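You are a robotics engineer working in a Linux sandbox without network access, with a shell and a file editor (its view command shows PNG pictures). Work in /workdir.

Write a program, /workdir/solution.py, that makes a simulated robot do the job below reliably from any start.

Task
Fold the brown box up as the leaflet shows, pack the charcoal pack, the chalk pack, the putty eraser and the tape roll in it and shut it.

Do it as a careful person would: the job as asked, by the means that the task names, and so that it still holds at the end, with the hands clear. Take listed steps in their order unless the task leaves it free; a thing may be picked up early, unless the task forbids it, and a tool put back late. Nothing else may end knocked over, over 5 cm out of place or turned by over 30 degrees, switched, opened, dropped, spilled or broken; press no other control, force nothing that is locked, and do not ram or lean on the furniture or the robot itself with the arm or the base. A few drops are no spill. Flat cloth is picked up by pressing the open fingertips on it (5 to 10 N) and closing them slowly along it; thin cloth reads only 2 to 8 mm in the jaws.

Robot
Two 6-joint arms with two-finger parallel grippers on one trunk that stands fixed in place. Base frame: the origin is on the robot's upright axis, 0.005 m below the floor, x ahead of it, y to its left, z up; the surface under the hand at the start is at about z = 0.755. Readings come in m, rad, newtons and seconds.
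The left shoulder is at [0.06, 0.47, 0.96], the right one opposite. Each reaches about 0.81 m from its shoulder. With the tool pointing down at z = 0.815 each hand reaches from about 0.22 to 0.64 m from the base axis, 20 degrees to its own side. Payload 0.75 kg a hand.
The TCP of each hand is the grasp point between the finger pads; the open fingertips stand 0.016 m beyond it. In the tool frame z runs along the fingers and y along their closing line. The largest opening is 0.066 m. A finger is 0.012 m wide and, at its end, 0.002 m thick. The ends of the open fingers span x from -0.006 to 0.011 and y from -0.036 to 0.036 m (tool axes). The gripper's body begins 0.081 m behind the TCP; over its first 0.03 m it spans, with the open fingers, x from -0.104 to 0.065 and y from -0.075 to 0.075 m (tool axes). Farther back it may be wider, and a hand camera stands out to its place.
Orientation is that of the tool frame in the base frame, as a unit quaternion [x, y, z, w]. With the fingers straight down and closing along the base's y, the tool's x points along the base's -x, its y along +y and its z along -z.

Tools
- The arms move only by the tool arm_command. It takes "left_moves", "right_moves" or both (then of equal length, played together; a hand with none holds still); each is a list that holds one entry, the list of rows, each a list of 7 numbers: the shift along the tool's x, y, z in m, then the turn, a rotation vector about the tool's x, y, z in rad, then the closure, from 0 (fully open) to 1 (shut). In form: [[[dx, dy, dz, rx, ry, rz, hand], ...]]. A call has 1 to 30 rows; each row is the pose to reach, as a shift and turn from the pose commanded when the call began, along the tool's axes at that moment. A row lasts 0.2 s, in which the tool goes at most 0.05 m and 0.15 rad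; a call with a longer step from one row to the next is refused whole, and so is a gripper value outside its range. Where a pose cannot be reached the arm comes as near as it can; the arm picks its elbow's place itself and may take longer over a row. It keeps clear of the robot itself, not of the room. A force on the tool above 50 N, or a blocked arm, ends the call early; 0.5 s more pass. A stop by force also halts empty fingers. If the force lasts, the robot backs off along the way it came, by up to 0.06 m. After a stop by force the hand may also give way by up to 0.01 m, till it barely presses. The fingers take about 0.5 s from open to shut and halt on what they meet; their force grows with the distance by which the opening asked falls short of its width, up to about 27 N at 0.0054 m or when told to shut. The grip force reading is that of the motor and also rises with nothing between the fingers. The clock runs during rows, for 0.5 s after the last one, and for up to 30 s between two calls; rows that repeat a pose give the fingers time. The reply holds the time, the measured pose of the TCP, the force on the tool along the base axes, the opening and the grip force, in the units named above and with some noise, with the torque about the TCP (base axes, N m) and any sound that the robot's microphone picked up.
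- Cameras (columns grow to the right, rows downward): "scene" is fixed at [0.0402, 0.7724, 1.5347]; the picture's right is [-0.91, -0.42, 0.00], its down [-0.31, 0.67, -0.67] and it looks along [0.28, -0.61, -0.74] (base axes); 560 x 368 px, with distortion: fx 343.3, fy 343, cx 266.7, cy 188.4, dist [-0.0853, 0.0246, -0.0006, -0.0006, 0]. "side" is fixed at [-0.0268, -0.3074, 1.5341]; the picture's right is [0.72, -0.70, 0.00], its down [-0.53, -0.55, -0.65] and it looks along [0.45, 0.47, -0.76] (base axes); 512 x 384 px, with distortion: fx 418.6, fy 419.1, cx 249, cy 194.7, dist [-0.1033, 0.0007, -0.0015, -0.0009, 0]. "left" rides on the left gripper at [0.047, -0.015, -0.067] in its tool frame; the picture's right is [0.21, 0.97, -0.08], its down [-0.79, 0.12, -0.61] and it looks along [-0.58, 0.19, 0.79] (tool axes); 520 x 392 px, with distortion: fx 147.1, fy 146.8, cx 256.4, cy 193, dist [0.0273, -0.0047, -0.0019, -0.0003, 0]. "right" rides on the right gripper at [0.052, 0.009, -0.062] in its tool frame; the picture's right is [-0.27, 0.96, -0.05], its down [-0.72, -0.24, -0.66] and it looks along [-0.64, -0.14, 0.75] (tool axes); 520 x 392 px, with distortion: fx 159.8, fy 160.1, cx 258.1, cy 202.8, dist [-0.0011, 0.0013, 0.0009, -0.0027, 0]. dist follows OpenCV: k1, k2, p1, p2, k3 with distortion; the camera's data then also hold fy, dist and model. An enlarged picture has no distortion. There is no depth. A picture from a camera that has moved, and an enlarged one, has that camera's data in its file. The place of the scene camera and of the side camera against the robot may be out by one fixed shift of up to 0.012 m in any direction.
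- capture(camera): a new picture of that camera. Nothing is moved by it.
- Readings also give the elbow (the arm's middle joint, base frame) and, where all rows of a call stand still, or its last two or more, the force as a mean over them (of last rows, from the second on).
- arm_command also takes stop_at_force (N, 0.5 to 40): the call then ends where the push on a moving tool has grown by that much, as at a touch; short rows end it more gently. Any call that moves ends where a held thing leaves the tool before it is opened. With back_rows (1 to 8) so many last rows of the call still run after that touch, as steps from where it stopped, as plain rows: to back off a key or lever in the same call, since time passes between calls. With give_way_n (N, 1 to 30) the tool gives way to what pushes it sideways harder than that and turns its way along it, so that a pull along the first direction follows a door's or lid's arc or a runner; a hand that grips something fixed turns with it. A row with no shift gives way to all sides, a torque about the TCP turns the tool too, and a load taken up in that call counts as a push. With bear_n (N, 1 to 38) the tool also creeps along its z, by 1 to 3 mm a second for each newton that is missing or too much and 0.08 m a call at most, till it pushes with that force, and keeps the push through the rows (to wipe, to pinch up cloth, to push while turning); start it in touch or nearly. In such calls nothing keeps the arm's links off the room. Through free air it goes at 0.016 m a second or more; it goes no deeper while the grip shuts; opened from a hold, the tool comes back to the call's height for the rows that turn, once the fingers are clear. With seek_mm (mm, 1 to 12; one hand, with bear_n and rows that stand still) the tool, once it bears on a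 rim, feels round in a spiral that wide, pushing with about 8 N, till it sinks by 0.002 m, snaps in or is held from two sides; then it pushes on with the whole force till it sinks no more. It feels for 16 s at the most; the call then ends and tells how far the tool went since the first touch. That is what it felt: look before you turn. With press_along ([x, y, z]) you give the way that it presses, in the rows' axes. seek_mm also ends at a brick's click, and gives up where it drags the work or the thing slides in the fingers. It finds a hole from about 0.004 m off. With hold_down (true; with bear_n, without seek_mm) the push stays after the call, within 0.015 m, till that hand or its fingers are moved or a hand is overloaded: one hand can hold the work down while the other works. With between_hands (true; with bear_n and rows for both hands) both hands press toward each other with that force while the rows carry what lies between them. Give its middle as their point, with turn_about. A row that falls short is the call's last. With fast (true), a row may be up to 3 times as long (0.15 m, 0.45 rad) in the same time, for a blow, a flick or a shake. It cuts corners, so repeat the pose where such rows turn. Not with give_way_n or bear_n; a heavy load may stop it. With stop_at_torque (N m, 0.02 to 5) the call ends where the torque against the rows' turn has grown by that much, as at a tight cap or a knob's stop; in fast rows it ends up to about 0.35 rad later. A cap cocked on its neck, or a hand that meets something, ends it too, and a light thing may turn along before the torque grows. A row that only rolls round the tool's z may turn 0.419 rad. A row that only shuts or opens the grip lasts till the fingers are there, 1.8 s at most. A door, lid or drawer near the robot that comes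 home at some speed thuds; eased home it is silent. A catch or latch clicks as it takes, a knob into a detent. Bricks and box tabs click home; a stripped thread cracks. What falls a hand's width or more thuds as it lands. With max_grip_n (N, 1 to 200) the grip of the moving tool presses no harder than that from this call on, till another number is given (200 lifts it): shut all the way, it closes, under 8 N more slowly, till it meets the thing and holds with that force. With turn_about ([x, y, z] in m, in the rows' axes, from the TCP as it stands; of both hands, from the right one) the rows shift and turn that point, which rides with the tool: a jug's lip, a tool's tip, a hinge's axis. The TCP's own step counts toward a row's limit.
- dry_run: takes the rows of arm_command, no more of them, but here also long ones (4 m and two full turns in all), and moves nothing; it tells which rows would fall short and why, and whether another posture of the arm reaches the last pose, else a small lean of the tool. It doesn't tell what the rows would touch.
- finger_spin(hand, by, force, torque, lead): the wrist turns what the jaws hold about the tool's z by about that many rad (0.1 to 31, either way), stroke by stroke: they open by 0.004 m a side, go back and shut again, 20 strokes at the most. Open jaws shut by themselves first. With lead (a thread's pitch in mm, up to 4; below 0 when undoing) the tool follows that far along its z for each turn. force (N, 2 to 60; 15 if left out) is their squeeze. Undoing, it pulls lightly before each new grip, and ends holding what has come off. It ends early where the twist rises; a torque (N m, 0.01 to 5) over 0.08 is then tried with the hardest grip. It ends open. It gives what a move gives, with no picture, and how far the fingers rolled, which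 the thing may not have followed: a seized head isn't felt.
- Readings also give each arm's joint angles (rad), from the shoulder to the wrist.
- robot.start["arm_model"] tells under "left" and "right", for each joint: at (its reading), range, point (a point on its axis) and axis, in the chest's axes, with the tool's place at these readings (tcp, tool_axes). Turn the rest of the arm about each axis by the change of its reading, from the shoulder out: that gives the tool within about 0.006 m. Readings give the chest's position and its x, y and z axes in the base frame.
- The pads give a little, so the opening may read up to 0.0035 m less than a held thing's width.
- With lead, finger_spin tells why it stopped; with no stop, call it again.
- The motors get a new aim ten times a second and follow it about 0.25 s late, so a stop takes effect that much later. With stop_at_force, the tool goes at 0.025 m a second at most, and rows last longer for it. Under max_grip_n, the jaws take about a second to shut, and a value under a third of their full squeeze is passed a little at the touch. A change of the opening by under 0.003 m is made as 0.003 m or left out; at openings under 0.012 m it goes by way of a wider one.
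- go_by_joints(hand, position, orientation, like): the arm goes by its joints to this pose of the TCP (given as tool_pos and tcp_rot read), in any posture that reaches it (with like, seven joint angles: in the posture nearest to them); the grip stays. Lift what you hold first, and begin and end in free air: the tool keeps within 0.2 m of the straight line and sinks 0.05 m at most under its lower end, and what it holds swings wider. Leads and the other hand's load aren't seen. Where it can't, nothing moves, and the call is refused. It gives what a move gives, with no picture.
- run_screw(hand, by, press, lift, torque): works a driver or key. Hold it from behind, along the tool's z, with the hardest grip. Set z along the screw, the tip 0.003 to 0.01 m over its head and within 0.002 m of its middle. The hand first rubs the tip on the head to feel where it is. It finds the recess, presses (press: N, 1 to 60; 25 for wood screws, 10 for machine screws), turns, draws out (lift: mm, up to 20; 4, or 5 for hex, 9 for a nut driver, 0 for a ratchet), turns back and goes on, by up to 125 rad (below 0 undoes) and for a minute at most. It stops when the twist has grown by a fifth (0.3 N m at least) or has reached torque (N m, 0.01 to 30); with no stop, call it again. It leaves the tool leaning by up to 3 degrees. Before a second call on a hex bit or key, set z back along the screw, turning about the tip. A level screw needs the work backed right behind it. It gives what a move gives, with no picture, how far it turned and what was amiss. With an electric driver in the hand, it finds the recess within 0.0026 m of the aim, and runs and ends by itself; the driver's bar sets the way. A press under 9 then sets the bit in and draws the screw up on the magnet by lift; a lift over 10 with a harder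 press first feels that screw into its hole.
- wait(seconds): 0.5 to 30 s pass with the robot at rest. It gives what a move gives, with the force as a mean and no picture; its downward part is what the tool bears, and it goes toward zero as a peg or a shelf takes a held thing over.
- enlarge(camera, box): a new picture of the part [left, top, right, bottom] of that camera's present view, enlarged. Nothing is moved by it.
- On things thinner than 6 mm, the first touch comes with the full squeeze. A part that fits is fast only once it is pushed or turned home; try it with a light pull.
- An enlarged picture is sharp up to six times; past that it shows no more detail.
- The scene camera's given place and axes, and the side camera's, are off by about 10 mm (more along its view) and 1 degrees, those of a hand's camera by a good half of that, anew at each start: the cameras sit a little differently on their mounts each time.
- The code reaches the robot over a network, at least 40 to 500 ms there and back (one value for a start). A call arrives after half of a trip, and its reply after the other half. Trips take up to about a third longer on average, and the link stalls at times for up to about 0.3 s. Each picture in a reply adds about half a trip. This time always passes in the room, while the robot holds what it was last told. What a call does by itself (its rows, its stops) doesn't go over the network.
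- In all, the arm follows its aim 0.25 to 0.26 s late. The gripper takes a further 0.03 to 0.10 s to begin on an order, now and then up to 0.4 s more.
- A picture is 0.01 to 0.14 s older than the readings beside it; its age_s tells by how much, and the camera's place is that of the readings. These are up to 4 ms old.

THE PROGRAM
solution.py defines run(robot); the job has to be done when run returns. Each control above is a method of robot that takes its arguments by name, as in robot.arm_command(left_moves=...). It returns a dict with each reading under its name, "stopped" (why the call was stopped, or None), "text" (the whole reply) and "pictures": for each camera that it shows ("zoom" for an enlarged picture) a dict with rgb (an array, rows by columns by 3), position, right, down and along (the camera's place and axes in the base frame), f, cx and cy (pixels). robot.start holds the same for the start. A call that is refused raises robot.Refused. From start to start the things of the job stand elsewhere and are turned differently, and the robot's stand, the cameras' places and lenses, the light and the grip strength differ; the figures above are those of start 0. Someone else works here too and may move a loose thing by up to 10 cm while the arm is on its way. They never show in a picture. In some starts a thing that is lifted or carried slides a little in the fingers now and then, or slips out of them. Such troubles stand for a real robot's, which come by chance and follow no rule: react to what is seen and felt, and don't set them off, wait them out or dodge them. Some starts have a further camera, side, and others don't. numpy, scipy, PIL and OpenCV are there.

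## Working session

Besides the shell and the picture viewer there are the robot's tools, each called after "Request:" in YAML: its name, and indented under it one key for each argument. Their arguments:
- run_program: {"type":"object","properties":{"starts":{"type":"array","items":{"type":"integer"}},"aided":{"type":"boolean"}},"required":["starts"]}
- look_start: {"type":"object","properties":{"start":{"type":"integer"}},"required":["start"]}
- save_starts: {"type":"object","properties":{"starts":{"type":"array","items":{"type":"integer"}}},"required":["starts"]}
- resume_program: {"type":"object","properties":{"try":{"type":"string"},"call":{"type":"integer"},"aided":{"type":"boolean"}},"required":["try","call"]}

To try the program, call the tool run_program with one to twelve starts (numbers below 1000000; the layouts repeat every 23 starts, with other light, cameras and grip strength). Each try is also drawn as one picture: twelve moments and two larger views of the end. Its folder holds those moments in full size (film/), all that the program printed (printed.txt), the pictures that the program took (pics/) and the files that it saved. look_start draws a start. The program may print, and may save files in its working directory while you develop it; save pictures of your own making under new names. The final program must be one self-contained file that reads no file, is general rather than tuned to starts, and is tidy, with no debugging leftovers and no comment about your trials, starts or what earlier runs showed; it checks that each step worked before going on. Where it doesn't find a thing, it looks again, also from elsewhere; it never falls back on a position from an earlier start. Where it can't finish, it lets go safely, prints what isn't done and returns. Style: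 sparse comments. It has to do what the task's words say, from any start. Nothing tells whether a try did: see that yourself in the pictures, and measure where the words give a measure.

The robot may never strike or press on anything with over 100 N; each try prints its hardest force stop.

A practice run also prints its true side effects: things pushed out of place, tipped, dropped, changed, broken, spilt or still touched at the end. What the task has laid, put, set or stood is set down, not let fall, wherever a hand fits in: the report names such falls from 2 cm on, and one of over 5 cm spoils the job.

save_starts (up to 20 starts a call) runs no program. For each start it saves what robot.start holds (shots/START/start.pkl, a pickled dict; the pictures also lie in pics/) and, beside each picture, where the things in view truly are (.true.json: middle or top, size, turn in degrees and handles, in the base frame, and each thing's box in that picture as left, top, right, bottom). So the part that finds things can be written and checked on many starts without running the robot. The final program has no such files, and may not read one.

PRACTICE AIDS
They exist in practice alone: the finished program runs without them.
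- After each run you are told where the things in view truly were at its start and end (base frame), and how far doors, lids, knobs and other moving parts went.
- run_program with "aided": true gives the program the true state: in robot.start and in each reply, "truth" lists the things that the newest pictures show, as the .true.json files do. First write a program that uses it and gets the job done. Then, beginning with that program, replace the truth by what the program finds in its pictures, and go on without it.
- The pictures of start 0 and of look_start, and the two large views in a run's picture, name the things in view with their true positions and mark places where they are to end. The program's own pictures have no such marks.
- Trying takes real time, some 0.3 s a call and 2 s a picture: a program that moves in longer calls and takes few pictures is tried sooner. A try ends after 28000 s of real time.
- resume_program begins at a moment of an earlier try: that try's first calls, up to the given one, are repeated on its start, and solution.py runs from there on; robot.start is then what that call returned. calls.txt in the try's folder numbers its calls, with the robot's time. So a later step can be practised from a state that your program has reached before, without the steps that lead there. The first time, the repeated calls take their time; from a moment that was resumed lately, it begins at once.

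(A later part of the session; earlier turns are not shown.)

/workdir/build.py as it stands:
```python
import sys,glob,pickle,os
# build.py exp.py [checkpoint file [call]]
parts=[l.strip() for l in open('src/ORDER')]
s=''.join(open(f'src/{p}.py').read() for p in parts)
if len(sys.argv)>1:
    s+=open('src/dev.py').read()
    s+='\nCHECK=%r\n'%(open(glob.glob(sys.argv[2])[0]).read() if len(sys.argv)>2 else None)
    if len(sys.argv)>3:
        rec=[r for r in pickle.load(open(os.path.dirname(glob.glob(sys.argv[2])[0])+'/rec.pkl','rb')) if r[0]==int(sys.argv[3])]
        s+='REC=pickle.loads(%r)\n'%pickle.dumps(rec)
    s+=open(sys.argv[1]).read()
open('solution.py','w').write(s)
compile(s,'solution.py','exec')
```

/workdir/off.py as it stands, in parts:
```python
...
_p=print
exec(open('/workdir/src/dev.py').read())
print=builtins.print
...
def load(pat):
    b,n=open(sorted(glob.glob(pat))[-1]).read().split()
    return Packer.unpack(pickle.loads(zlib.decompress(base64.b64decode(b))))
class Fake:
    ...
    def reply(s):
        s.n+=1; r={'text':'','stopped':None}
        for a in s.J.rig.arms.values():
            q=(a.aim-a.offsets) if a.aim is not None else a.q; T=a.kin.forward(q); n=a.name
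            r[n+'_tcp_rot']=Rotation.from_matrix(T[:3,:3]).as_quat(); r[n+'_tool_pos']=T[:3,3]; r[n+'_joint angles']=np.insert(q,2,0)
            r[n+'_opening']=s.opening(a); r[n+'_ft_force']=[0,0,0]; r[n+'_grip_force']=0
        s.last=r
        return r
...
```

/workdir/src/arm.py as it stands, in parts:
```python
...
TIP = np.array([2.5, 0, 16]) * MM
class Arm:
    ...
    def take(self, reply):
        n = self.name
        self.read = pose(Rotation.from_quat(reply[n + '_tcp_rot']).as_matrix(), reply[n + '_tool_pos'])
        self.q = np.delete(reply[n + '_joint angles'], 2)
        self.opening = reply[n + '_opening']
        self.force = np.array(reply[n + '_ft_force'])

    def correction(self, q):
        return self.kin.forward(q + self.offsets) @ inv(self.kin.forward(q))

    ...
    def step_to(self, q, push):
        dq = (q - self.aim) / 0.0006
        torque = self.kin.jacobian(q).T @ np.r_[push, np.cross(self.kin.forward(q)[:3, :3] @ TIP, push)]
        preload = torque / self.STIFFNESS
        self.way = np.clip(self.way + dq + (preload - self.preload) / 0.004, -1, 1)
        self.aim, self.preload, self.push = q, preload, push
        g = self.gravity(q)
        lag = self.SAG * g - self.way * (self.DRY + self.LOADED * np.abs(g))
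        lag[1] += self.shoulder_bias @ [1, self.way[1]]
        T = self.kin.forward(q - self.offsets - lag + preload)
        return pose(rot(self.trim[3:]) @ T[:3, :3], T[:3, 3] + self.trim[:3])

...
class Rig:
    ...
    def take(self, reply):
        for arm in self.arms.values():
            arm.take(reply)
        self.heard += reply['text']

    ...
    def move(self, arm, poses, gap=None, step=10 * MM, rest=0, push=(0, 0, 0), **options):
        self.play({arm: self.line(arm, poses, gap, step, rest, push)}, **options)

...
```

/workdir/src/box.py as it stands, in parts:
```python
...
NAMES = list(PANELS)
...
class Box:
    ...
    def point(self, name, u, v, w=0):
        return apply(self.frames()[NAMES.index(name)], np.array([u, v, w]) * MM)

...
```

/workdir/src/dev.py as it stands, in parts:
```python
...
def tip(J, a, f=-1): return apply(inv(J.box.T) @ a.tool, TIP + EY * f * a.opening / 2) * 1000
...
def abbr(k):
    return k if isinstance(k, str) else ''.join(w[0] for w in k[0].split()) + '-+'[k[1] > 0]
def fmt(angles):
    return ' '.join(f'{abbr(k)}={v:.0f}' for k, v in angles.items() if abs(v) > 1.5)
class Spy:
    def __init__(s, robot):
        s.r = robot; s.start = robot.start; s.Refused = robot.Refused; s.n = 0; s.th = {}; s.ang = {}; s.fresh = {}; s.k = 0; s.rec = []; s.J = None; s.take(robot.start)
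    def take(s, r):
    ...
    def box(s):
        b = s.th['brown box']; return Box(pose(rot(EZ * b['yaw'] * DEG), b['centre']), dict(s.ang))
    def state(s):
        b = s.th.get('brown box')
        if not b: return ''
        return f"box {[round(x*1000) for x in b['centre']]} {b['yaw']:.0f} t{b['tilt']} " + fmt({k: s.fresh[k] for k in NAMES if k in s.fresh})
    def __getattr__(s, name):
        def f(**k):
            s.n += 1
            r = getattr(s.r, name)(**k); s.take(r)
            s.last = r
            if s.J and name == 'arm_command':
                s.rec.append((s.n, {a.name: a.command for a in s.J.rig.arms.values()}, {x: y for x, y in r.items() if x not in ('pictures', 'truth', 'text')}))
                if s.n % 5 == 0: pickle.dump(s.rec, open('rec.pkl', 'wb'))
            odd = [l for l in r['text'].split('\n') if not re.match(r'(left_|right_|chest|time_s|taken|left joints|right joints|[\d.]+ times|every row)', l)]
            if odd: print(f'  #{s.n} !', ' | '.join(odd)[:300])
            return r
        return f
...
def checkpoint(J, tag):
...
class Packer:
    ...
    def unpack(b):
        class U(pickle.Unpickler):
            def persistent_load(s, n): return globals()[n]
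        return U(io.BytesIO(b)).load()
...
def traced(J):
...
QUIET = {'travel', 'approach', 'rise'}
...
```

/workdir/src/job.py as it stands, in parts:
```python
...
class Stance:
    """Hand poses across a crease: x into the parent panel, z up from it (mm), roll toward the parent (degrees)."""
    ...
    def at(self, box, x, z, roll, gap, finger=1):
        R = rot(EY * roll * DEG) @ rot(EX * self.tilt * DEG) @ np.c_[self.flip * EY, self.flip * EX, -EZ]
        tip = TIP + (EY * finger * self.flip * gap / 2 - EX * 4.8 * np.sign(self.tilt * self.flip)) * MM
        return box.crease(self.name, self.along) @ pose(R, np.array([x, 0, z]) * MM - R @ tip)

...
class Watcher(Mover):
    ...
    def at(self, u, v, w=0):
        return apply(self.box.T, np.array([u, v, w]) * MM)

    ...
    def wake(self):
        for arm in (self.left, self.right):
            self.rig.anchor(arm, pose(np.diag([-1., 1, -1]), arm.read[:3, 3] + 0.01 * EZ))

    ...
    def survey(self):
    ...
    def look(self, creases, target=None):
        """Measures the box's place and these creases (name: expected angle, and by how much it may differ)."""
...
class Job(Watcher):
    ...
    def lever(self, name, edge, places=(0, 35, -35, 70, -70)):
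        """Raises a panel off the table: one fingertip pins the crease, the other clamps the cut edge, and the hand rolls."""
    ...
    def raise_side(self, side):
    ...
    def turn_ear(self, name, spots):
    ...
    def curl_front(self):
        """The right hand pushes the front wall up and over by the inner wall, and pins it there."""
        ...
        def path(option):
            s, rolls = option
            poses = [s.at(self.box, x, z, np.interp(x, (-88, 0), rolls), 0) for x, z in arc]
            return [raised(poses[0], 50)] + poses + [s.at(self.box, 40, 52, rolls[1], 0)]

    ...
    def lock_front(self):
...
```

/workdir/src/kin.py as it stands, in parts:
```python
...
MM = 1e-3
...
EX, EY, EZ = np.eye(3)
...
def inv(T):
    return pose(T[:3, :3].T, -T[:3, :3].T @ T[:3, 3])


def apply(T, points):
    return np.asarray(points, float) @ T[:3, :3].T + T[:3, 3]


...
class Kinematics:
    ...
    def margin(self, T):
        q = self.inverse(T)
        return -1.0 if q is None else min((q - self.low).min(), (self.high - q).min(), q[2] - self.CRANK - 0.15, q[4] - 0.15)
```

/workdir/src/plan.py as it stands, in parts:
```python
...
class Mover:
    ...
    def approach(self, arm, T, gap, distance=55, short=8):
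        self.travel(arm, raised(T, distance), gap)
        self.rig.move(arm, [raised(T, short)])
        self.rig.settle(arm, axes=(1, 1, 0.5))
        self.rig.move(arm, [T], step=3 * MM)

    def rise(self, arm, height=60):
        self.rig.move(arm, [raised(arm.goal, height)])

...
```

```bash
cd /workdir && cat > src/e2.py <<'E'
def experiment(J,rig,L,R,spy):
    traced(J); QUIET.update(('lever','fork','pause','raise_side','turn_ear','steady','carry'))
    J.wake(); J.survey()
    for s in (-1,1): J.raise_side(s); J.keeps=J.box.angles['side',s]/137
    checkpoint(J,'sides')
    for s in (-1,1): J.turn_ear(('front ear',s),[J.at(-s*u,-180,1.5) for u in (70,30)])
    J.lever('top',J.box.point('inner',0,-192),(0,)); J.look({'top':(19,8),'inner':(5,8)})
    checkpoint(J,'lev')
    J.curl_front(); checkpoint(J,'pin')
    J.lock_front()
E
python3 - <<'E'
s=open('/workdir/src/dev.py').read()
s=s.replace("fmt({k: s.fresh[k] for k in NAMES if k in s.fresh})","s.changed()")
s=s.replace("    def __getattr__(s, name):","""    def changed(s):
        new = {k: s.fresh[k] for k in NAMES if k in s.fresh and abs(s.fresh[k] - s.shown.get(k, 0)) > 1.5}; s.shown.update(new)
        return ' '.join(f'{abbr(k)}={v:.0f}' for k, v in new.items())
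    def __getattr__(s, name):""").replace("s.k = 0;","s.k = 0; s.shown = {};")
open('/workdir/src/dev.py','w').write(s)
E
cat > logs.sh <<'E'
n=$(ls -d /workdir/runs/*/ | sort | tail -1 | sed 's/.*runs.\([0-9]*\)_.*/\1/'); for d in /workdir/runs/${n}_*; do echo "== $(basename $d)"; grep -E "${1:-.}" $d/log.txt | tail -n ${2:-200} | cut -c1-${3:-200}; done
E
chmod +x logs.sh; python3 build.py src/e2.py
```

```text
(no output)
```

Request:
run_program:
  starts: [0,5,14]
  aided: true

```text
start 0: the program ran to its end; ended at 473 s after 197 calls; force stops 0; side effects: none; picture: runs/032_start0/film.png
truly, at the start (base frame, m): brown box middle [0.468, 0.219, 0.756], turned 13.0 degrees; charcoal pack middle [0.326, -0.111, 0.771], turned 107.0 degrees; brown box inside top [0.468, 0.221, 0.758], turned 13.0 degrees; chalk pack middle [0.409, -0.101, 0.771], turned 160.0 degrees; putty eraser middle [0.484, -0.08, 0.771], turned 111.0 degrees; tape roll middle [0.576, -0.013, 0.771], turned -128.0 degrees; narrow green board middle [0.447, -0.073, 0.758], turned 108.0 degrees; red drape middle [0.419, -0.323, 0.773], its own corners [[0.386, -0.309, 0.755], [0.342, -0.379, 0.772], [0.495, -0.379, 0.755], [0.438, -0.234, 0.755]], 28% lying open; brown box left side middle [0.357, 0.193, 0.756], turned to 0.0 degrees (shut 90.0, open 0.0); brown box left front ear middle [0.386, 0.074, 0.756], turned to -0.0 degrees (shut 90.0, open 0.0); brown box left back ear middle [0.33, 0.308, 0.756], turned to 0.0 degrees (shut 90.0, open 0.0); brown box inner wall middle [0.508, 0.053, 0.756], turned to 0.0 degrees (shut 90.0, open 0.0); brown box front wall middle [0.496, 0.103, 0.756], turned to -0.0 degrees (shut 90.0, open 0.0); brown box wall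 top middle [0.502, 0.078, 0.756], turned to -0.0 degrees (shut 90.0, open 0.0); brown box back wall middle [0.44, 0.335, 0.756], turned to -0.0 degrees (shut 90.0, open 0.0); brown box left lid wing middle [0.311, 0.425, 0.756], turned to 0.0 degrees (shut 90.0, open 0.0)
truly, at the end (base frame, m): brown box middle [0.396, 0.236, 0.756], turned 0.0 degrees; charcoal pack middle [0.326, -0.111, 0.771], turned 107.0 degrees; brown box inside top [0.396, 0.238, 0.758], turned 0.0 degrees; chalk pack middle [0.409, -0.101, 0.771], turned 160.0 degrees; putty eraser middle [0.484, -0.08, 0.771], turned 111.0 degrees; tape roll middle [0.576, -0.013, 0.771], turned -128.0 degrees; brown box right side middle [0.51, 0.235, 0.756], turned to 0.0 degrees (shut 90.0, open 0.0); brown box right back ear middle [0.511, 0.354, 0.756], turned to 0.2 degrees (shut 90.0, open 0.0); brown box back wall middle [0.397, 0.355, 0.756], turned to -0.0 degrees (shut 90.0, open 0.0); brown box right front ear middle [0.509, 0.113, 0.756], turned to 0.3 degrees (shut 90.0, open 0.0); brown box front wall middle [0.395, 0.117, 0.756], turned to 0.3 degrees (shut 90.0, open 0.0); brown box left side middle [0.301, 0.237, 0.779], turned to 81.5 degrees (shut 90.0, open 0.0); brown box wall top middle [0.395, 0.091, 0.756], turned to -0.0 degrees (shut 90.0, open 0.0); brown box left back ear middle [0.302, 0.355, 0.778], turned to -1.1 degrees (shut 90.0, open 0.0); brown box right lid wing middle [0.502, 0.471, 0.756], turned to 0.3 degrees (shut 90.0, open 0.0); brown box inner wall middle [0.394, 0.065, 0.757], turned to -0.0 degrees (shut 90.0, open 0.0)
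truly, parts that move: brown box left side turns from 90 (shut) to 0 (open) degrees: 0 at the start, 0 to 137.3 on the way, 81.5 at the end; brown box left front ear turns from 90 (shut) to 0 (open) degrees: -0 at the start, -4.2 to -0 on the way, -1.1 at the end; brown box left back ear turns from 90 (shut) to 0 (open) degrees: 0 at the start, -4.3 to 0 on the way, -1.1 at the end; brown box inner wall turns from 90 (shut) to 0 (open) degrees: 0 at the start, 0 to 0 on the way, -0 at the end; brown box front wall turns from 90 (shut) to 0 (open) degrees: -0 at the start, -0 to 0.4 on the way, 0.3 at the end; brown box wall top turns from 90 (shut) to 0 (open) degrees: -0 at the start, -0 to -0 on the way, -0 at the end; brown box back wall turns from 90 (shut) to 0 (open) degrees: -0 at the start, -0.4 to 0.1 on the way, -0 at the end; brown box left lid wing turns from 90 (shut) to 0 (open) degrees: 0 at the start, 0 to 0 on the way, 0 at the end

start 5: the program ran to its end; ended at 410 s after 211 calls; force stops 0; side effects: none; picture: runs/032_start5/film.png
truly, at the start (base frame, m): brown box middle [0.502, 0.254, 0.755], turned 35.0 degrees; charcoal pack middle [0.599, -0.048, 0.771], turned 79.0 degrees; brown box inside top [0.501, 0.255, 0.756], turned 35.0 degrees; chalk pack middle [0.53, -0.05, 0.77], turned 90.0 degrees; putty eraser middle [0.454, -0.052, 0.77], turned -117.0 degrees; tape roll middle [0.346, -0.064, 0.771], turned 122.0 degrees; brown box left side middle [0.408, 0.188, 0.755], turned to 0.0 degrees (shut 90.0, open 0.0); brown box left back ear middle [0.34, 0.285, 0.755], turned to 0.0 degrees (shut 90.0, open 0.0); brown box left front ear middle [0.479, 0.089, 0.755], turned to -0.0 degrees (shut 90.0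, open 0.0); half bush middle [0.636, -0.643, 0.761], turned -66.0 degrees; brown box back wall middle [0.433, 0.351, 0.755], turned to -0.0 degrees (shut 90.0, open 0.0); brown box left lid wing middle [0.28, 0.386, 0.755], turned to 0.0 degrees (shut 90.0, open 0.0); brown box front wall middle [0.571, 0.157, 0.755], turned to -0.0 degrees (shut 90.0, open 0.0); brown box wall top middle [0.586, 0.136, 0.755], turned to 0.0 degrees (shut 90.0, open 0.0); narrow green board middle [0.479, -0.069, 0.757], turned -80.0 degrees; brown box inner wall middle [0.6, 0.115, 0.755], turned to 0.0 degrees (shut 90.0, open 0.0)
truly, at the end (base frame, m): brown box middle [0.382, 0.238, 0.755], turned -1.0 degrees; charcoal pack middle [0.599, -0.048, 0.771], turned 79.0 degrees; brown box inside top [0.382, 0.24, 0.756], turned -1.0 degrees; chalk pack middle [0.53, -0.05, 0.77], turned 90.0 degrees; putty eraser middle [0.454, -0.052, 0.77], turned -117.0 degrees; tape roll middle [0.346, -0.064, 0.771], turned 122.0 degrees; brown box right side middle [0.496, 0.236, 0.755], turned to 0.1 degrees (shut 90.0, open 0.0); brown box right back ear middle [0.497, 0.355, 0.755], turned to 0.3 degrees (shut 90.0, open 0.0); brown box back wall middle [0.383, 0.357, 0.755], turned to 0.0 degrees (shut 90.0, open 0.0); brown box right front ear middle [0.494, 0.114, 0.755], turned to 0.1 degrees (shut 90.0, open 0.0); brown box front wall middle [0.38, 0.119, 0.755], turned to 0.1 degrees (shut 90.0, open 0.0); brown box left side middle [0.287, 0.239, 0.777], turned to 80.7 degrees (shut 90.0, open 0.0); brown box wall top middle [0.38, 0.093, 0.755], turned to -0.0 degrees (shut 90.0, open 0.0); brown box left back ear middle [0.288, 0.358, 0.777], turned to -1.1 degrees (shut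 90.0, open 0.0); brown box right lid wing middle [0.49, 0.473, 0.755], turned to 0.0 degrees (shut 90.0, open 0.0); brown box inner wall middle [0.379, 0.067, 0.755], turned to -0.0 degrees (shut 90.0, open 0.0)
truly, parts that move: brown box left side turns from 90 (shut) to 0 (open) degrees: 0 at the start, 0 to 136.6 on the way, 80.7 at the end; brown box left back ear turns from 90 (shut) to 0 (open) degrees: 0 at the start, -3.3 to 0 on the way, -1.1 at the end; brown box left front ear turns from 90 (shut) to 0 (open) degrees: -0 at the start, -3.1 to -0 on the way, -1.1 at the end; brown box back wall turns from 90 (shut) to 0 (open) degrees: -0 at the start, -0 to 0.1 on the way, 0 at the end; brown box left lid wing turns from 90 (shut) to 0 (open) degrees: 0 at the start, 0 to 0.1 on the way, 0.1 at the end; brown box front wall turns from 90 (shut) to 0 (open) degrees: -0 at the start, -0 to 0.1 on the way, 0.1 at the end; brown box wall top turns from 90 (shut) to 0 (open) degrees: 0 at the start, 0 to 0 on the way, -0 at the end; brown box inner wall turns from 90 (shut) to 0 (open) degrees: 0 at the start, 0 to 0 on the way, -0 at the end

start 14: the program ran to its end; ended at 115 s after 47 calls; force stops 1, the hardest at 50 N; side effects: kit box is still touched; kit box left side is still touched; picture: runs/032_start14/film.png
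truly, at the start (base frame, m): brown box middle [0.458, 0.309, 0.76], turned 6.0 degrees; charcoal pack middle [0.603, 0.051, 0.776], turned 127.0 degrees; brown box inside top [0.458, 0.311, 0.761], turned 6.0 degrees; chalk pack middle [0.525, 0.007, 0.775], turned -67.0 degrees; putty eraser middle [0.442, 0.005, 0.774], turned 129.0 degrees; tape roll middle [0.386, -0.041, 0.775], turned -3.0 degrees; narrow green board middle [0.499, 0.011, 0.762], turned -70.0 degrees; brown box left front ear middle [0.359, 0.175, 0.76], turned to -0.0 degrees (shut 90.0, open 0.0); brown box inner wall middle [0.477, 0.139, 0.76], turned to 0.0 degrees (shut 90.0, open 0.0); brown box wall top middle [0.474, 0.165, 0.76], turned to -0.0 degrees (shut 90.0, open 0.0); brown box left side middle [0.345, 0.296, 0.76], turned to 0.0 degrees (shut 90.0, open 0.0); brown box front wall middle [0.472, 0.19, 0.76], turned to -0.0 degrees (shut 90.0, open 0.0); brown box left back ear middle [0.332, 0.414, 0.76], turned to 0.0 degrees (shut 90.0, open 0.0); brown box back wall middle [0.445, 0.427, 0.76], turned to -0.0 degrees (shut 90.0, open 0.0); red drape middle [0.503, -0.262, 0.777], its own corners [[0.469, -0.252, 0.759], [0.434, -0.327, 0.775], [0.587, -0.309, 0.759], [0.512, -0.172, 0.759]], 28% lying open; brown box right side middle [0.572, 0.322, 0.76], turned to 0.0 degrees (shut 90.0, open 0.0)
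truly, at the end (base frame, m): brown box middle [0.458, 0.309, 0.76], turned 6.0 degrees; charcoal pack middle [0.603, 0.051, 0.776], turned 127.0 degrees; brown box inside top [0.458, 0.31, 0.761], turned 6.0 degrees; chalk pack middle [0.525, 0.007, 0.775], turned -67.0 degrees; putty eraser middle [0.442, 0.005, 0.774], turned 129.0 degrees; tape roll middle [0.386, -0.041, 0.775], turned -3.0 degrees; brown box left side middle [0.354, 0.297, 0.779], turned to 56.4 degrees (shut 90.0, open 0.0); brown box left back ear middle [0.342, 0.415, 0.778], turned to 0.0 degrees (shut 90.0, open 0.0); brown box left front ear middle [0.368, 0.176, 0.778], turned to 0.0 degrees (shut 90.0, open 0.0); brown box front wall middle [0.471, 0.19, 0.76], turned to 0.0 degrees (shut 90.0, open 0.0); brown box back wall middle [0.445, 0.427, 0.76], turned to 0.0 degrees (shut 90.0, open 0.0); brown box wall top middle [0.474, 0.164, 0.76], turned to 0.0 degrees (shut 90.0, open 0.0); brown box inner wall middle [0.476, 0.139, 0.76], turned to -0.0 degrees (shut 90.0, open 0.0); brown box right side middle [0.571, 0.321, 0.76], turned to -0.0 degrees (shut 90.0, open 0.0); brown box right back ear middle [0.558, 0.439, 0.76], turned to 0.0 degrees (shut 90.0, open 0.0); brown box right front ear middle [0.584, 0.2, 0.76], turned to 0.0 degrees (shut 90.0, open 0.0)
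truly, parts that move: brown box left front ear turns from 90 (shut) to 0 (open) degrees: -0 at the start, -0 to -0 on the way, 0 at the end; brown box inner wall turns from 90 (shut) to 0 (open) degrees: 0 at the start, 0 to 0 on the way, -0 at the end; brown box wall top turns from 90 (shut) to 0 (open) degrees: -0 at the start, -0 to -0 on the way, 0 at the end; brown box left side turns from 90 (shut) to 0 (open) degrees: 0 at the start, 0 to 56.4 on the way, 56.4 at the end; brown box front wall turns from 90 (shut) to 0 (open) degrees: -0 at the start, -0 to -0 on the way, 0 at the end; brown box left back ear turns from 90 (shut) to 0 (open) degrees: 0 at the start, 0 to 0 on the way, 0 at the end; brown box back wall turns from 90 (shut) to 0 (open) degrees: -0 at the start, -0 to -0 on the way, 0 at the end; brown box right side turns from 90 (shut) to 0 (open) degrees: 0 at the start, 0 to 0 on the way, -0 at the end
```

```bash
cd /workdir && ./logs.sh
```

```text
== 032_start0
#39 SURVEY [478. 218. 755.] off [10. -1. -1.] agree 0.97 edge [np.float64(0.24), np.float64(-0.02)] board [454. -73.] [342. 115.   8.]
  #49 ! stopped in row 3 (left hand): the held thing left the tool; the commanded pose is now the measured one
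#58 LOOK [480,218] 14 d[0,-1] a0.90 s-=30(-1)
#74 LOOK [482,217] 14 d[-1,-1] a0.87 s-=61(-0)
#94 LOOK [404,235] 0 d[0,1] a0.91 s-=82(-9)
#109 LOOK [404,235] 0 d[0,0] a0.97 s+=0(-1)
#127 LOOK [405,235] 0 d[1,1] a0.97 s+=0(-0)
#145 LOOK [405,235] 0 d[0,0] a0.97 s+=0(-0)
#163 LOOK [405,235] 0 d[0,0] a0.97 s+=0(-0)
#179 LOOK [405,235] 0 d[0,0] a0.97 s+=0(-0)
#197 LOOK [405,235] 0 d[0,0] a0.97 s+=0(-0)
~~~~~~~~~~^^^
  File "solution.py", line 1111, in raise_side
    s = self.fork(name)
  File "solution.py", line 1096, in fork
    s, lean = self.choose(arm, options, lambda o: [o[0].at(self.box, 2, z, -o[1], 42) for z in (70, 12)]
              ~~~~~~~~~~~^^^^^^^^^^^^^^^^^^^^^^^^^^^^^^^^^^^^^^^^^^^^^^^^^^^^^^^^^^^^^^^^^^^^^^^^^^^^^^^
                          + [o[0].gripping(self.box, 16, a) for a in (100, 134)], 30 * MM)
                          ^^^^^^^^^^^^^^^^^^^^^^^^^^^^^^^^^^^^^^^^^^^^^^^^^^^^^^^^^^^^^^^^
  File "solution.py", line 861, in choose
    raise OutOfReach(f'no posture of the {arm.name} arm suits this step')
<run_path>.OutOfReach: no posture of the left arm suits this step
CHECKPOINT end call 197
== 032_start14
#39 SURVEY [463. 308. 763.] off [ 5. -1.  3.] agree 0.97 edge [np.float64(0.29), np.float64(-0.14)] board [501.  12.] [343. 120.   8.]
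  #47 ! stops so far: 1, the hardest at 50 N | stopped in row 16 (left hand): the force on the tool passed its limit at 50 N (the readings are from after the stop); the commanded pose is now the measu
M, step=5 * MM, push=press, rest=12)
    ~~~~~~~~^^^^^^^^^^^^^^^^^^^^^^^^^^^^^^^^^^^^^^^^^^^^^^^^^^^^^^^^^^^^^^^^^^^^^^^^^^^^^^^^^^^^^^^^^^^^^^^^^^^
  File "solution.py", line 445, in move
    self.play({arm: self.line(arm, poses, gap, step, rest, push)}, **options)
    ~~~~~~~~~^^^^^^^^^^^^^^^^^^^^^^^^^^^^^^^^^^^^^^^^^^^^^^^^^^^^^^^^^^^^^^^^
  File "solution.py", line 1386, in f
    try: play(s, tracks, **k)
         ~~~~^^^^^^^^^^^^^^^^
  File "solution.py", line 430, in play
    raise Stopped(reply['stopped'])
<run_path>.Stopped: stopped in row 16 (left hand): the force on the tool passed its limit at 50 N (the readings are from after the stop); the commanded pose is now the measured one
CHECKPOINT end call 47
== 032_start5
#40 SURVEY [506. 255. 755.] off [4. 1. 0.] agree 0.97 edge [np.float64(0.29), np.float64(-0.14)] board [482. -67.] [337. 118.   8.]
#58 LOOK [510,254] 36 d[0,0] a0.94 s-=11(-2)
#73 LOOK [514,255] 36 d[0,-1] a0.91 s-=35(-1)
  #79 ! stopped in row 17 (left hand): the held thing left the tool; the commanded pose is now the measured one
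#89 LOOK [515,256] 36 d[0,0] a0.87 s-=63(+0)
#109 LOOK [405,233] 0 d[1,1] a0.96 s-=81(-3)
#127 LOOK [403,234] 0 d[0,0] a0.94 s+=0(-0)
#145 LOOK [395,235] 0 d[0,0] a0.93 s+=0(-0)
#163 LOOK [392,235] 0 d[1,0] a0.95 s+=0(-0)
#180 LOOK [390,236] 0 d[0,0] a0.94 s+=0(-0)
#195 LOOK [388,237] -1 d[1,1] a0.95 s+=0(-0)
#211 LOOK [386,238] -1 d[0,0] a0.95 s+=0(-0)
~~~~~~~~~~^^^
  File "solution.py", line 1111, in raise_side
    s = self.fork(name)
  File "solution.py", line 1096, in fork
    s, lean = self.choose(arm, options, lambda o: [o[0].at(self.box, 2, z, -o[1], 42) for z in (70, 12)]
              ~~~~~~~~~~~^^^^^^^^^^^^^^^^^^^^^^^^^^^^^^^^^^^^^^^^^^^^^^^^^^^^^^^^^^^^^^^^^^^^^^^^^^^^^^^
                          + [o[0].gripping(self.box, 16, a) for a in (100, 134)], 30 * MM)
                          ^^^^^^^^^^^^^^^^^^^^^^^^^^^^^^^^^^^^^^^^^^^^^^^^^^^^^^^^^^^^^^^^
  File "solution.py", line 861, in choose
    raise OutOfReach(f'no posture of the {arm.name} arm suits this step')
<run_path>.OutOfReach: no posture of the left arm suits this step
CHECKPOINT end call 211
```

```bash
cd /workdir && cat > rec.py <<'E'
# rec.py run_glob arm first last : readings in the box frame of the nearest earlier look
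exec(open('/workdir/off.py').read())
d=sorted(glob.glob('/workdir/runs/'+sys.argv[1]))[-1]; J=load(d+'/ck_end.txt'); a=J.rig.arms[sys.argv[2]]
looks={int(f[-8:-4]):f for f in glob.glob(d+'/look*.pkl')}; looks[0]=d+'/survey.pkl'; cache={}
for n,cmd,r in pickle.load(open(d+'/rec.pkl','rb')):
    if int(sys.argv[3])<=n<=int(sys.argv[4]):
        k=max(k for k in looks if k<=n)
        if k not in cache:
            x=Packer.unpack(open(looks[k],'rb').read()) if os.path.exists(looks[k]) else {'box':J.box}; cache[k]=x.get('box') or x.get('true') or x.get('est')
        B=cache[k].T; a.take(r); T=inv(B)@a.tool; C=inv(B)@a.correction(a.q)@cmd[a.name]
        f=lambda p:str(np.round(p*1000,1).tolist()).replace(', ',',')
        print(n,'f-',f(apply(T,TIP-EY*a.opening/2)),'f+',f(apply(T,TIP+EY*a.opening/2)),'o%.1f g%.0f'%(a.opening*1000,r[a.name+'_grip_force']),'z',T[:3,2].round(2),'lead',(1000*(apply(C,TIP)-apply(T,TIP))).round(),'F',(B[:3,:3].T@a.force).round())
E
python3 rec.py '032*t0' left 95 103; python3 rec.py '032*t0' left 112 120; python3 rec.py '032*t5' left 112 121;  python3 rec.py '032*t5' left 42 51; python3 rec.py '032*t14' left 41 47
```

```text
95 f- [89.1,-35.1,55.9] f+ [140.1,-35.3,53.9] o51.1 g0 z [-0.04  0.01 -1.  ] lead [ 4.  0. 11.] F [-20.  12.   1.]
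96 f- [88.6,-34.2,9.1] f+ [139.7,-34.7,7.0] o51.1 g0 z [-0.04  0.01 -1.  ] lead [ 2. -1.  7.] F [-1.  1.  4.]
97 f- [88.8,-33.9,5.1] f+ [140.5,-34.5,3.0] o51.7 g2 z [-0.04  0.   -1.  ] lead [ 2. -1.  3.] F [ 0. -0. 10.]
98 f- [89.2,-33.8,5.1] f+ [140.8,-34.4,3.1] o51.7 g1 z [-0.04  0.   -1.  ] lead [ -8.   3. -16.] F [-10.   6.  24.]
99 f- [89.1,-33.9,5.0] f+ [136.4,-34.3,3.3] o47.3 g8 z [-0.04  0.   -1.  ] lead [-0. -3.  7.] F [16. -9. 10.]
100 f- [89.5,-33.0,6.1] f+ [109.1,-32.9,32.9] o33.2 g0 z [ 0.81 -0.01 -0.59] lead [-13.  -3. -20.] F [ 3.  2. 24.]
101 f- [89.1,-34.1,5.8] f+ [114.4,-34.4,29.1] o34.4 g0 z [ 0.68 -0.01 -0.74] lead [ 2. -5.  7.] F [-3.  4.  7.]
102 f- [89.9,-37.8,9.4] f+ [131.2,-38.0,45.0] o54.5 g0 z [ 0.65 -0.01 -0.76] lead [10. -2. 23.] F [-5.  4. -4.]
103 f- [88.8,-34.8,74.8] f+ [143.3,-35.4,74.9] o54.5 g0 z [ 0.  0. -1.] lead [ 8. -2. 34.] F [-2. -1. -8.]
112 f- [87.8,-34.1,8.4] f+ [139.6,-34.7,6.1] o51.9 g0 z [-0.04  0.   -1.  ] lead [ 8. -0. 12.] F [-20.  12.   3.]
113 f- [88.5,-36.5,9.9] f+ [140.4,-37.0,7.7] o51.9 g0 z [-0.04  0.01 -1.  ] lead [ 5. -2. 11.] F [-15.   9.   2.]
114 f- [86.9,-35.7,8.2] f+ [138.7,-36.2,5.9] o51.9 g0 z [-0.04  0.   -1.  ] lead [11. -0. 32.] F [ 20. -13.  -7.]
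115 f- [88.1,-35.1,5.1] f+ [138.6,-35.7,3.0] o50.5 g3 z [-0.04  0.   -1.  ] lead [4. 1. 3.] F [-6.  2. 14.]
116 f- [88.2,-34.8,5.3] f+ [138.6,-35.4,3.1] o50.4 g2 z [-0.04  0.   -1.  ] lead [ -5.   4. -16.] F [-7.  4. 24.]
117 f- [87.9,-35.2,5.0] f+ [136.3,-35.8,3.2] o48.4 g8 z [-0.04  0.   -1.  ] lead [ 1. -1.  7.] F [ 18. -10.   6.]
118 f- [88.6,-34.3,6.1] f+ [107.2,-34.4,31.3] o31.4 g0 z [ 0.81 -0.02 -0.59] lead [-10.  -0. -19.] F [-4.  5. 26.]
119 f- [89.1,-35.8,5.8] f+ [113.4,-36.2,28.1] o33.0 g0 z [ 0.67 -0.02 -0.74] lead [ 4. -2.  8.] F [-11.   6.  11.]
120 f- [90.6,-37.7,8.2] f+ [131.8,-38.0,43.5] o54.2 g0 z [ 0.65 -0.01 -0.76] lead [10. -1. 25.] F [-4.  3. -5.]
112 f- [90.5,-36.1,10.0] f+ [141.2,-36.8,7.7] o50.8 g0 z [-0.04 -0.   -1.  ] lead [ 2. -4. 10.] F [-17.  12.   2.]
113 f- [86.9,-34.8,10.7] f+ [137.6,-35.4,8.7] o50.8 g0 z [-0.04 -0.   -1.  ] lead [ 9. -6. 28.] F [ 21. -13.  -5.]
114 f- [89.6,-36.0,9.2] f+ [140.4,-36.6,7.4] o50.8 g0 z [-0.03 -0.   -1.  ] lead [ 6. -1. 10.] F [-18.  10.   4.]
115 f- [89.6,-35.6,2.3] f+ [140.6,-36.2,0.4] o51.0 g0 z [-0.04 -0.   -1.  ] lead [3. 0. 4.] F [ 6. -4.  9.]
116 f- [89.7,-35.5,2.3] f+ [140.6,-36.2,0.4] o51.0 g0 z [-0.04 -0.   -1.  ] lead [ -6.   5. -15.] F [ 0. -0. 20.]
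117 f- [89.6,-35.2,2.3] f+ [136.8,-35.8,0.5] o47.3 g6 z [-0.04 -0.01 -1.  ] lead [ 0. -2.  8.] F [ 16. -10.   6.]
118 f- [90.1,-35.8,4.4] f+ [109.0,-35.7,30.3] o32.1 g0 z [ 0.81 -0.02 -0.59] lead [-11.   2. -20.] F [-0.  2. 24.]
119 f- [90.3,-35.4,3.8] f+ [114.9,-35.9,26.6] o33.5 g0 z [ 0.68 -0.02 -0.73] lead [ 3. -4.  7.] F [-6.  4.  6.]
120 f- [90.5,-36.8,6.6] f+ [131.8,-37.1,42.1] o54.5 g0 z [ 0.65 -0.01 -0.76] lead [10. -6. 25.] F [-2.  2. -6.]
121 f- [90.1,-34.9,75.1] f+ [144.6,-35.5,75.4] o54.5 g0 z [ 0.01 -0.01 -1.  ] lead [ 8. -4. 33.] F [-1.  1. -8.]
42 f- [-138.4,36.8,7.3] f+ [-87.5,36.8,9.6] o51.0 g0 z [ 0.05 -0.   -1.  ] lead [ 1. -1.  1.] F [ 0. -5.  5.]
43 f- [-139.7,33.5,7.2] f+ [-88.7,33.6,9.5] o51.0 g0 z [ 0.05  0.   -1.  ] lead [ 0. -5.  4.] F [-3. 13.  3.]
44 f- [-139.0,36.2,8.2] f+ [-88.1,35.9,10.5] o51.0 g0 z [ 0.05 -0.   -1.  ] lead [ 3. -8. 16.] F [  3. -15.  -7.]
45 f- [-140.0,33.5,7.5] f+ [-89.0,33.6,9.9] o51.0 g0 z [ 0.05  0.   -1.  ] lead [ 2. -5.  3.] F [-2. 14.  3.]
46 f- [-140.2,34.2,-0.5] f+ [-89.2,34.2,2.0] o51.0 g0 z [ 0.05 -0.   -1.  ] lead [ 0. -1. -0.] F [-2.  6.  6.]
47 f- [-139.9,34.3,-0.6] f+ [-89.0,34.2,1.9] o51.0 g0 z [ 0.05 -0.   -1.  ] lead [ -3.   9. -12.] F [ 1. -8. 22.]
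48 f- [-135.9,34.2,-0.2] f+ [-89.3,34.1,2.1] o46.7 g9 z [ 0.05  0.   -1.  ] lead [-0.  4. -9.] F [-4. 12. 19.]
49 f- [-105.6,30.6,27.0] f+ [-87.7,30.8,3.0] o30.0 g0 z [-0.8  -0.02 -0.6 ] lead [ 1.  0. -9.] F [-7. 14. 21.]
50 f- [-111.5,30.8,23.9] f+ [-88.0,30.9,3.2] o31.3 g0 z [-0.66 -0.03 -0.75] lead [ 1. -1.  5.] F [  9. -10.   4.]
51 f- [-131.3,33.0,38.9] f+ [-89.8,33.0,4.0] o54.3 g0 z [-0.64 -0.   -0.77] lead [ 3. -6. 17.] F [ 10. -14.  -7.]
41 f- [-137.5,1.3,7.8] f+ [-86.5,1.6,10.2] o51.0 g0 z [ 0.05  0.   -1.  ] lead [-1.  0. -1.] F [ 4. -3.  7.]
42 f- [-140.0,-1.0,6.8] f+ [-89.0,-1.0,9.2] o51.0 g0 z [ 0.05  0.   -1.  ] lead [-1. -1.  1.] F [ 4. -3.  4.]
43 f- [-139.7,0.5,6.9] f+ [-88.7,0.5,9.2] o51.0 g0 z [ 0.04  0.   -1.  ] lead [ 2. -2.  7.] F [ 5. -5. -6.]
44 f- [-141.0,1.7,-1.9] f+ [-90.1,1.8,0.2] o51.0 g0 z [ 0.04  0.01 -1.  ] lead [ 1. -1.  1.] F [-1.  1.  6.]
45 f- [-141.5,2.5,-3.1] f+ [-90.3,2.7,-1.1] o51.2 g0 z [ 0.04  0.01 -1.  ] lead [-6.  5. -6.] F [ 3. -3. 14.]
46 f- [-136.0,2.6,-2.7] f+ [-92.2,2.7,-1.2] o43.9 g7 z [ 0.03  0.01 -1.  ] lead [-2.  1. -3.] F [-2.  2.  9.]
47 f- [-115.8,1.7,34.2] f+ [-91.4,1.6,-0.3] o42.2 g7 z [-0.82  0.01 -0.58] lead [ 10.  -5. -11.] F [13. -5.  1.]
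```

```bash
cd /workdir && python3 - <<'E'
s=open('/workdir/src/arm.py').read()
s=s.replace("        dq = (q - self.aim) / 0.0006\n","        dq = (q - self.aim) / (0.0006 + 0.001 * max(np.linalg.norm(push) - 5, 0))\n")
open('/workdir/src/arm.py','w').write(s)
E
cat > src/e2.py <<'E'
def experiment(J,rig,L,R,spy):
    def b(tag): print(tag,tip(J,L,1).round(1).tolist(),f'o{L.opening*1000:.1f} g{spy.last["left_grip_force"]}',L.force.round().tolist(),spy.ang.get(('side',1)),spy.th['brown box']['centre'][0])
    s=Stance(('side',1),-35,-1,0)
    if L.kin.margin(s.at(J.box,3,1.5,0,50))<0.1: s=Stance(('side',1),-35,1,0)
    for grip,force in ((9,14),(15,18)):
        press=-force*EZ
        J.approach(L,s.at(J.box,3,1.5,-2.5,50.5),50.5*MM)
        rig.move(L,[L.goal],push=press,rest=1); b('press')
        rig.move(L,[s.at(J.box,3,1.5,-2.5,48)],31*MM,push=press,rest=3,max_grip_n=grip); b('squeeze')
        for r in (0,3,6,10,15,25):
            rig.move(L,[s.at(J.box,3,1.5,r,47)],31*MM,step=5*MM,push=press); b(f'roll{r}')
            if L.opening<0.036: break
        rig.move(L,[s.at(J.box,3,3,5,55)],55*MM,rest=1); J.rise(L,60); b('up')
        if spy.ang['side',1]>3: break
E
python3 build.py src/e2.py 'runs/032_start0/ck_end.txt'
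```

```text
(no output)
```

Request:
resume_program:
  try: "032_start0"
  call: 197
  aided: true

```text
start 0: the program ran to its end; ended at 513 s after 24 calls; force stops 0; side effects: none; picture: runs/033_start0/film.png
truly, at the start (base frame, m): brown box middle [0.468, 0.219, 0.756], turned 13.0 degrees; charcoal pack middle [0.326, -0.111, 0.771], turned 107.0 degrees; brown box inside top [0.468, 0.221, 0.758], turned 13.0 degrees; chalk pack middle [0.409, -0.101, 0.771], turned 160.0 degrees; putty eraser middle [0.484, -0.08, 0.771], turned 111.0 degrees; tape roll middle [0.576, -0.013, 0.771], turned -128.0 degrees; narrow green board middle [0.447, -0.073, 0.758], turned 108.0 degrees; red drape middle [0.419, -0.323, 0.773], its own corners [[0.386, -0.309, 0.755], [0.342, -0.379, 0.772], [0.495, -0.379, 0.755], [0.438, -0.234, 0.755]], 28% lying open; brown box left side middle [0.357, 0.193, 0.756], turned to 0.0 degrees (shut 90.0, open 0.0); brown box left front ear middle [0.386, 0.074, 0.756], turned to -0.0 degrees (shut 90.0, open 0.0); brown box left back ear middle [0.33, 0.308, 0.756], turned to 0.0 degrees (shut 90.0, open 0.0); brown box inner wall middle [0.508, 0.053, 0.756], turned to 0.0 degrees (shut 90.0, open 0.0); brown box front wall middle [0.496, 0.103, 0.756], turned to -0.0 degrees (shut 90.0, open 0.0); brown box wall top middle [0.502, 0.078, 0.756], turned to -0.0 degrees (shut 90.0, open 0.0); brown box back wall middle [0.44, 0.335, 0.756], turned to -0.0 degrees (shut 90.0, open 0.0); brown box left lid wing middle [0.311, 0.425, 0.756], turned to 0.0 degrees (shut 90.0, open 0.0)
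truly, at the end (base frame, m): brown box middle [0.387, 0.238, 0.756], turned -1.0 degrees; charcoal pack middle [0.326, -0.111, 0.771], turned 107.0 degrees; brown box inside top [0.387, 0.24, 0.758], turned -1.0 degrees; chalk pack middle [0.409, -0.101, 0.771], turned 160.0 degrees; putty eraser middle [0.484, -0.08, 0.771], turned 111.0 degrees; tape roll middle [0.576, -0.013, 0.771], turned -128.0 degrees; brown box right side middle [0.501, 0.236, 0.756], turned to 0.0 degrees (shut 90.0, open 0.0); brown box right front ear middle [0.499, 0.115, 0.756], turned to 0.3 degrees (shut 90.0, open 0.0); brown box front wall middle [0.385, 0.119, 0.756], turned to 0.2 degrees (shut 90.0, open 0.0); brown box right back ear middle [0.503, 0.355, 0.756], turned to 0.2 degrees (shut 90.0, open 0.0); brown box wall top middle [0.385, 0.093, 0.756], turned to -0.0 degrees (shut 90.0, open 0.0); brown box inner wall middle [0.384, 0.068, 0.756], turned to -0.0 degrees (shut 90.0, open 0.0); brown box back wall middle [0.389, 0.357, 0.756], turned to -0.0 degrees (shut 90.0, open 0.0); brown box left side middle [0.292, 0.24, 0.779], turned to 81.3 degrees (shut 90.0, open 0.0); box leaflet middle [0.749, 0.149, 0.887], turned -84.0 degrees; brown box left front ear middle [0.289, 0.118, 0.778], turned to -1.1 degrees (shut 90.0, open 0.0)
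truly, parts that move: brown box left side turns from 90 (shut) to 0 (open) degrees: 0 at the start, 0 to 137.3 on the way, 81.3 at the end; brown box left front ear turns from 90 (shut) to 0 (open) degrees: -0 at the start, -4.2 to -0 on the way, -1.1 at the end; brown box left back ear turns from 90 (shut) to 0 (open) degrees: 0 at the start, -4.3 to 0 on the way, -1.1 at the end; brown box inner wall turns from 90 (shut) to 0 (open) degrees: 0 at the start, 0 to 0 on the way, -0 at the end; brown box front wall turns from 90 (shut) to 0 (open) degrees: -0 at the start, -0 to 0.4 on the way, 0.2 at the end; brown box wall top turns from 90 (shut) to 0 (open) degrees: -0 at the start, -0 to -0 on the way, -0 at the end; brown box back wall turns from 90 (shut) to 0 (open) degrees: -0 at the start, -0.4 to 0.1 on the way, -0 at the end; brown box left lid wing turns from 90 (shut) to 0 (open) degrees: 0 at the start, 0 to 0 on the way, 0 at the end
```

```bash
cd /workdir && ./logs.sh
```

```text
== 033_start0
press [138.8, -35.6, 3.4] o50.1 g2.4 [14.0, -8.0, 28.0] 0.0 0.396
squeeze [136.8, -35.8, 3.1] o48.2 g7.4 [-0.0, -0.0, 24.0] -0.0 0.396
roll0 [136.5, -35.8, 5.0] o48.0 g7.5 [15.0, -8.0, 9.0] 2.6 0.396
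roll3 [135.7, -35.8, 8.3] o47.7 g7.9 [19.0, -12.0, 7.0] 6.6 0.396
roll6 [124.6, -35.2, 8.3] o36.0 g0.8 [12.0, -9.0, 9.0] 0.3 0.395
roll10 [120.7, -35.4, 10.1] o31.4 g2.0 [6.0, -6.0, 12.0] 0.3 0.395
up [143.4, -34.7, 67.8] o55.4 g0.0 [-2.0, 2.0, -9.0] 0.3 0.393
press [137.2, -36.5, 3.1] o49.8 g1.5 [3.0, -1.0, 29.0] 0.3 0.394
squeeze [133.9, -36.3, 3.2] o46.6 g13.1 [16.0, -9.0, 26.0] 0.5 0.394
roll0 [131.8, -36.5, 4.8] o42.8 g15.3 [17.0, -10.0, 10.0] 2.8 0.392
roll3 [131.5, -36.1, 7.3] o42.6 g14.7 [20.0, -13.0, 10.0] 5.7 0.392
roll6 [121.8, -35.3, 8.3] o31.5 g0.0 [11.0, -8.0, 14.0] -0.0 0.39
up [143.5, -35.3, 67.0] o55.4 g0.1 [-2.0, -0.0, -8.0] 0.0 0.387
CHECKPOINT end call 221
```

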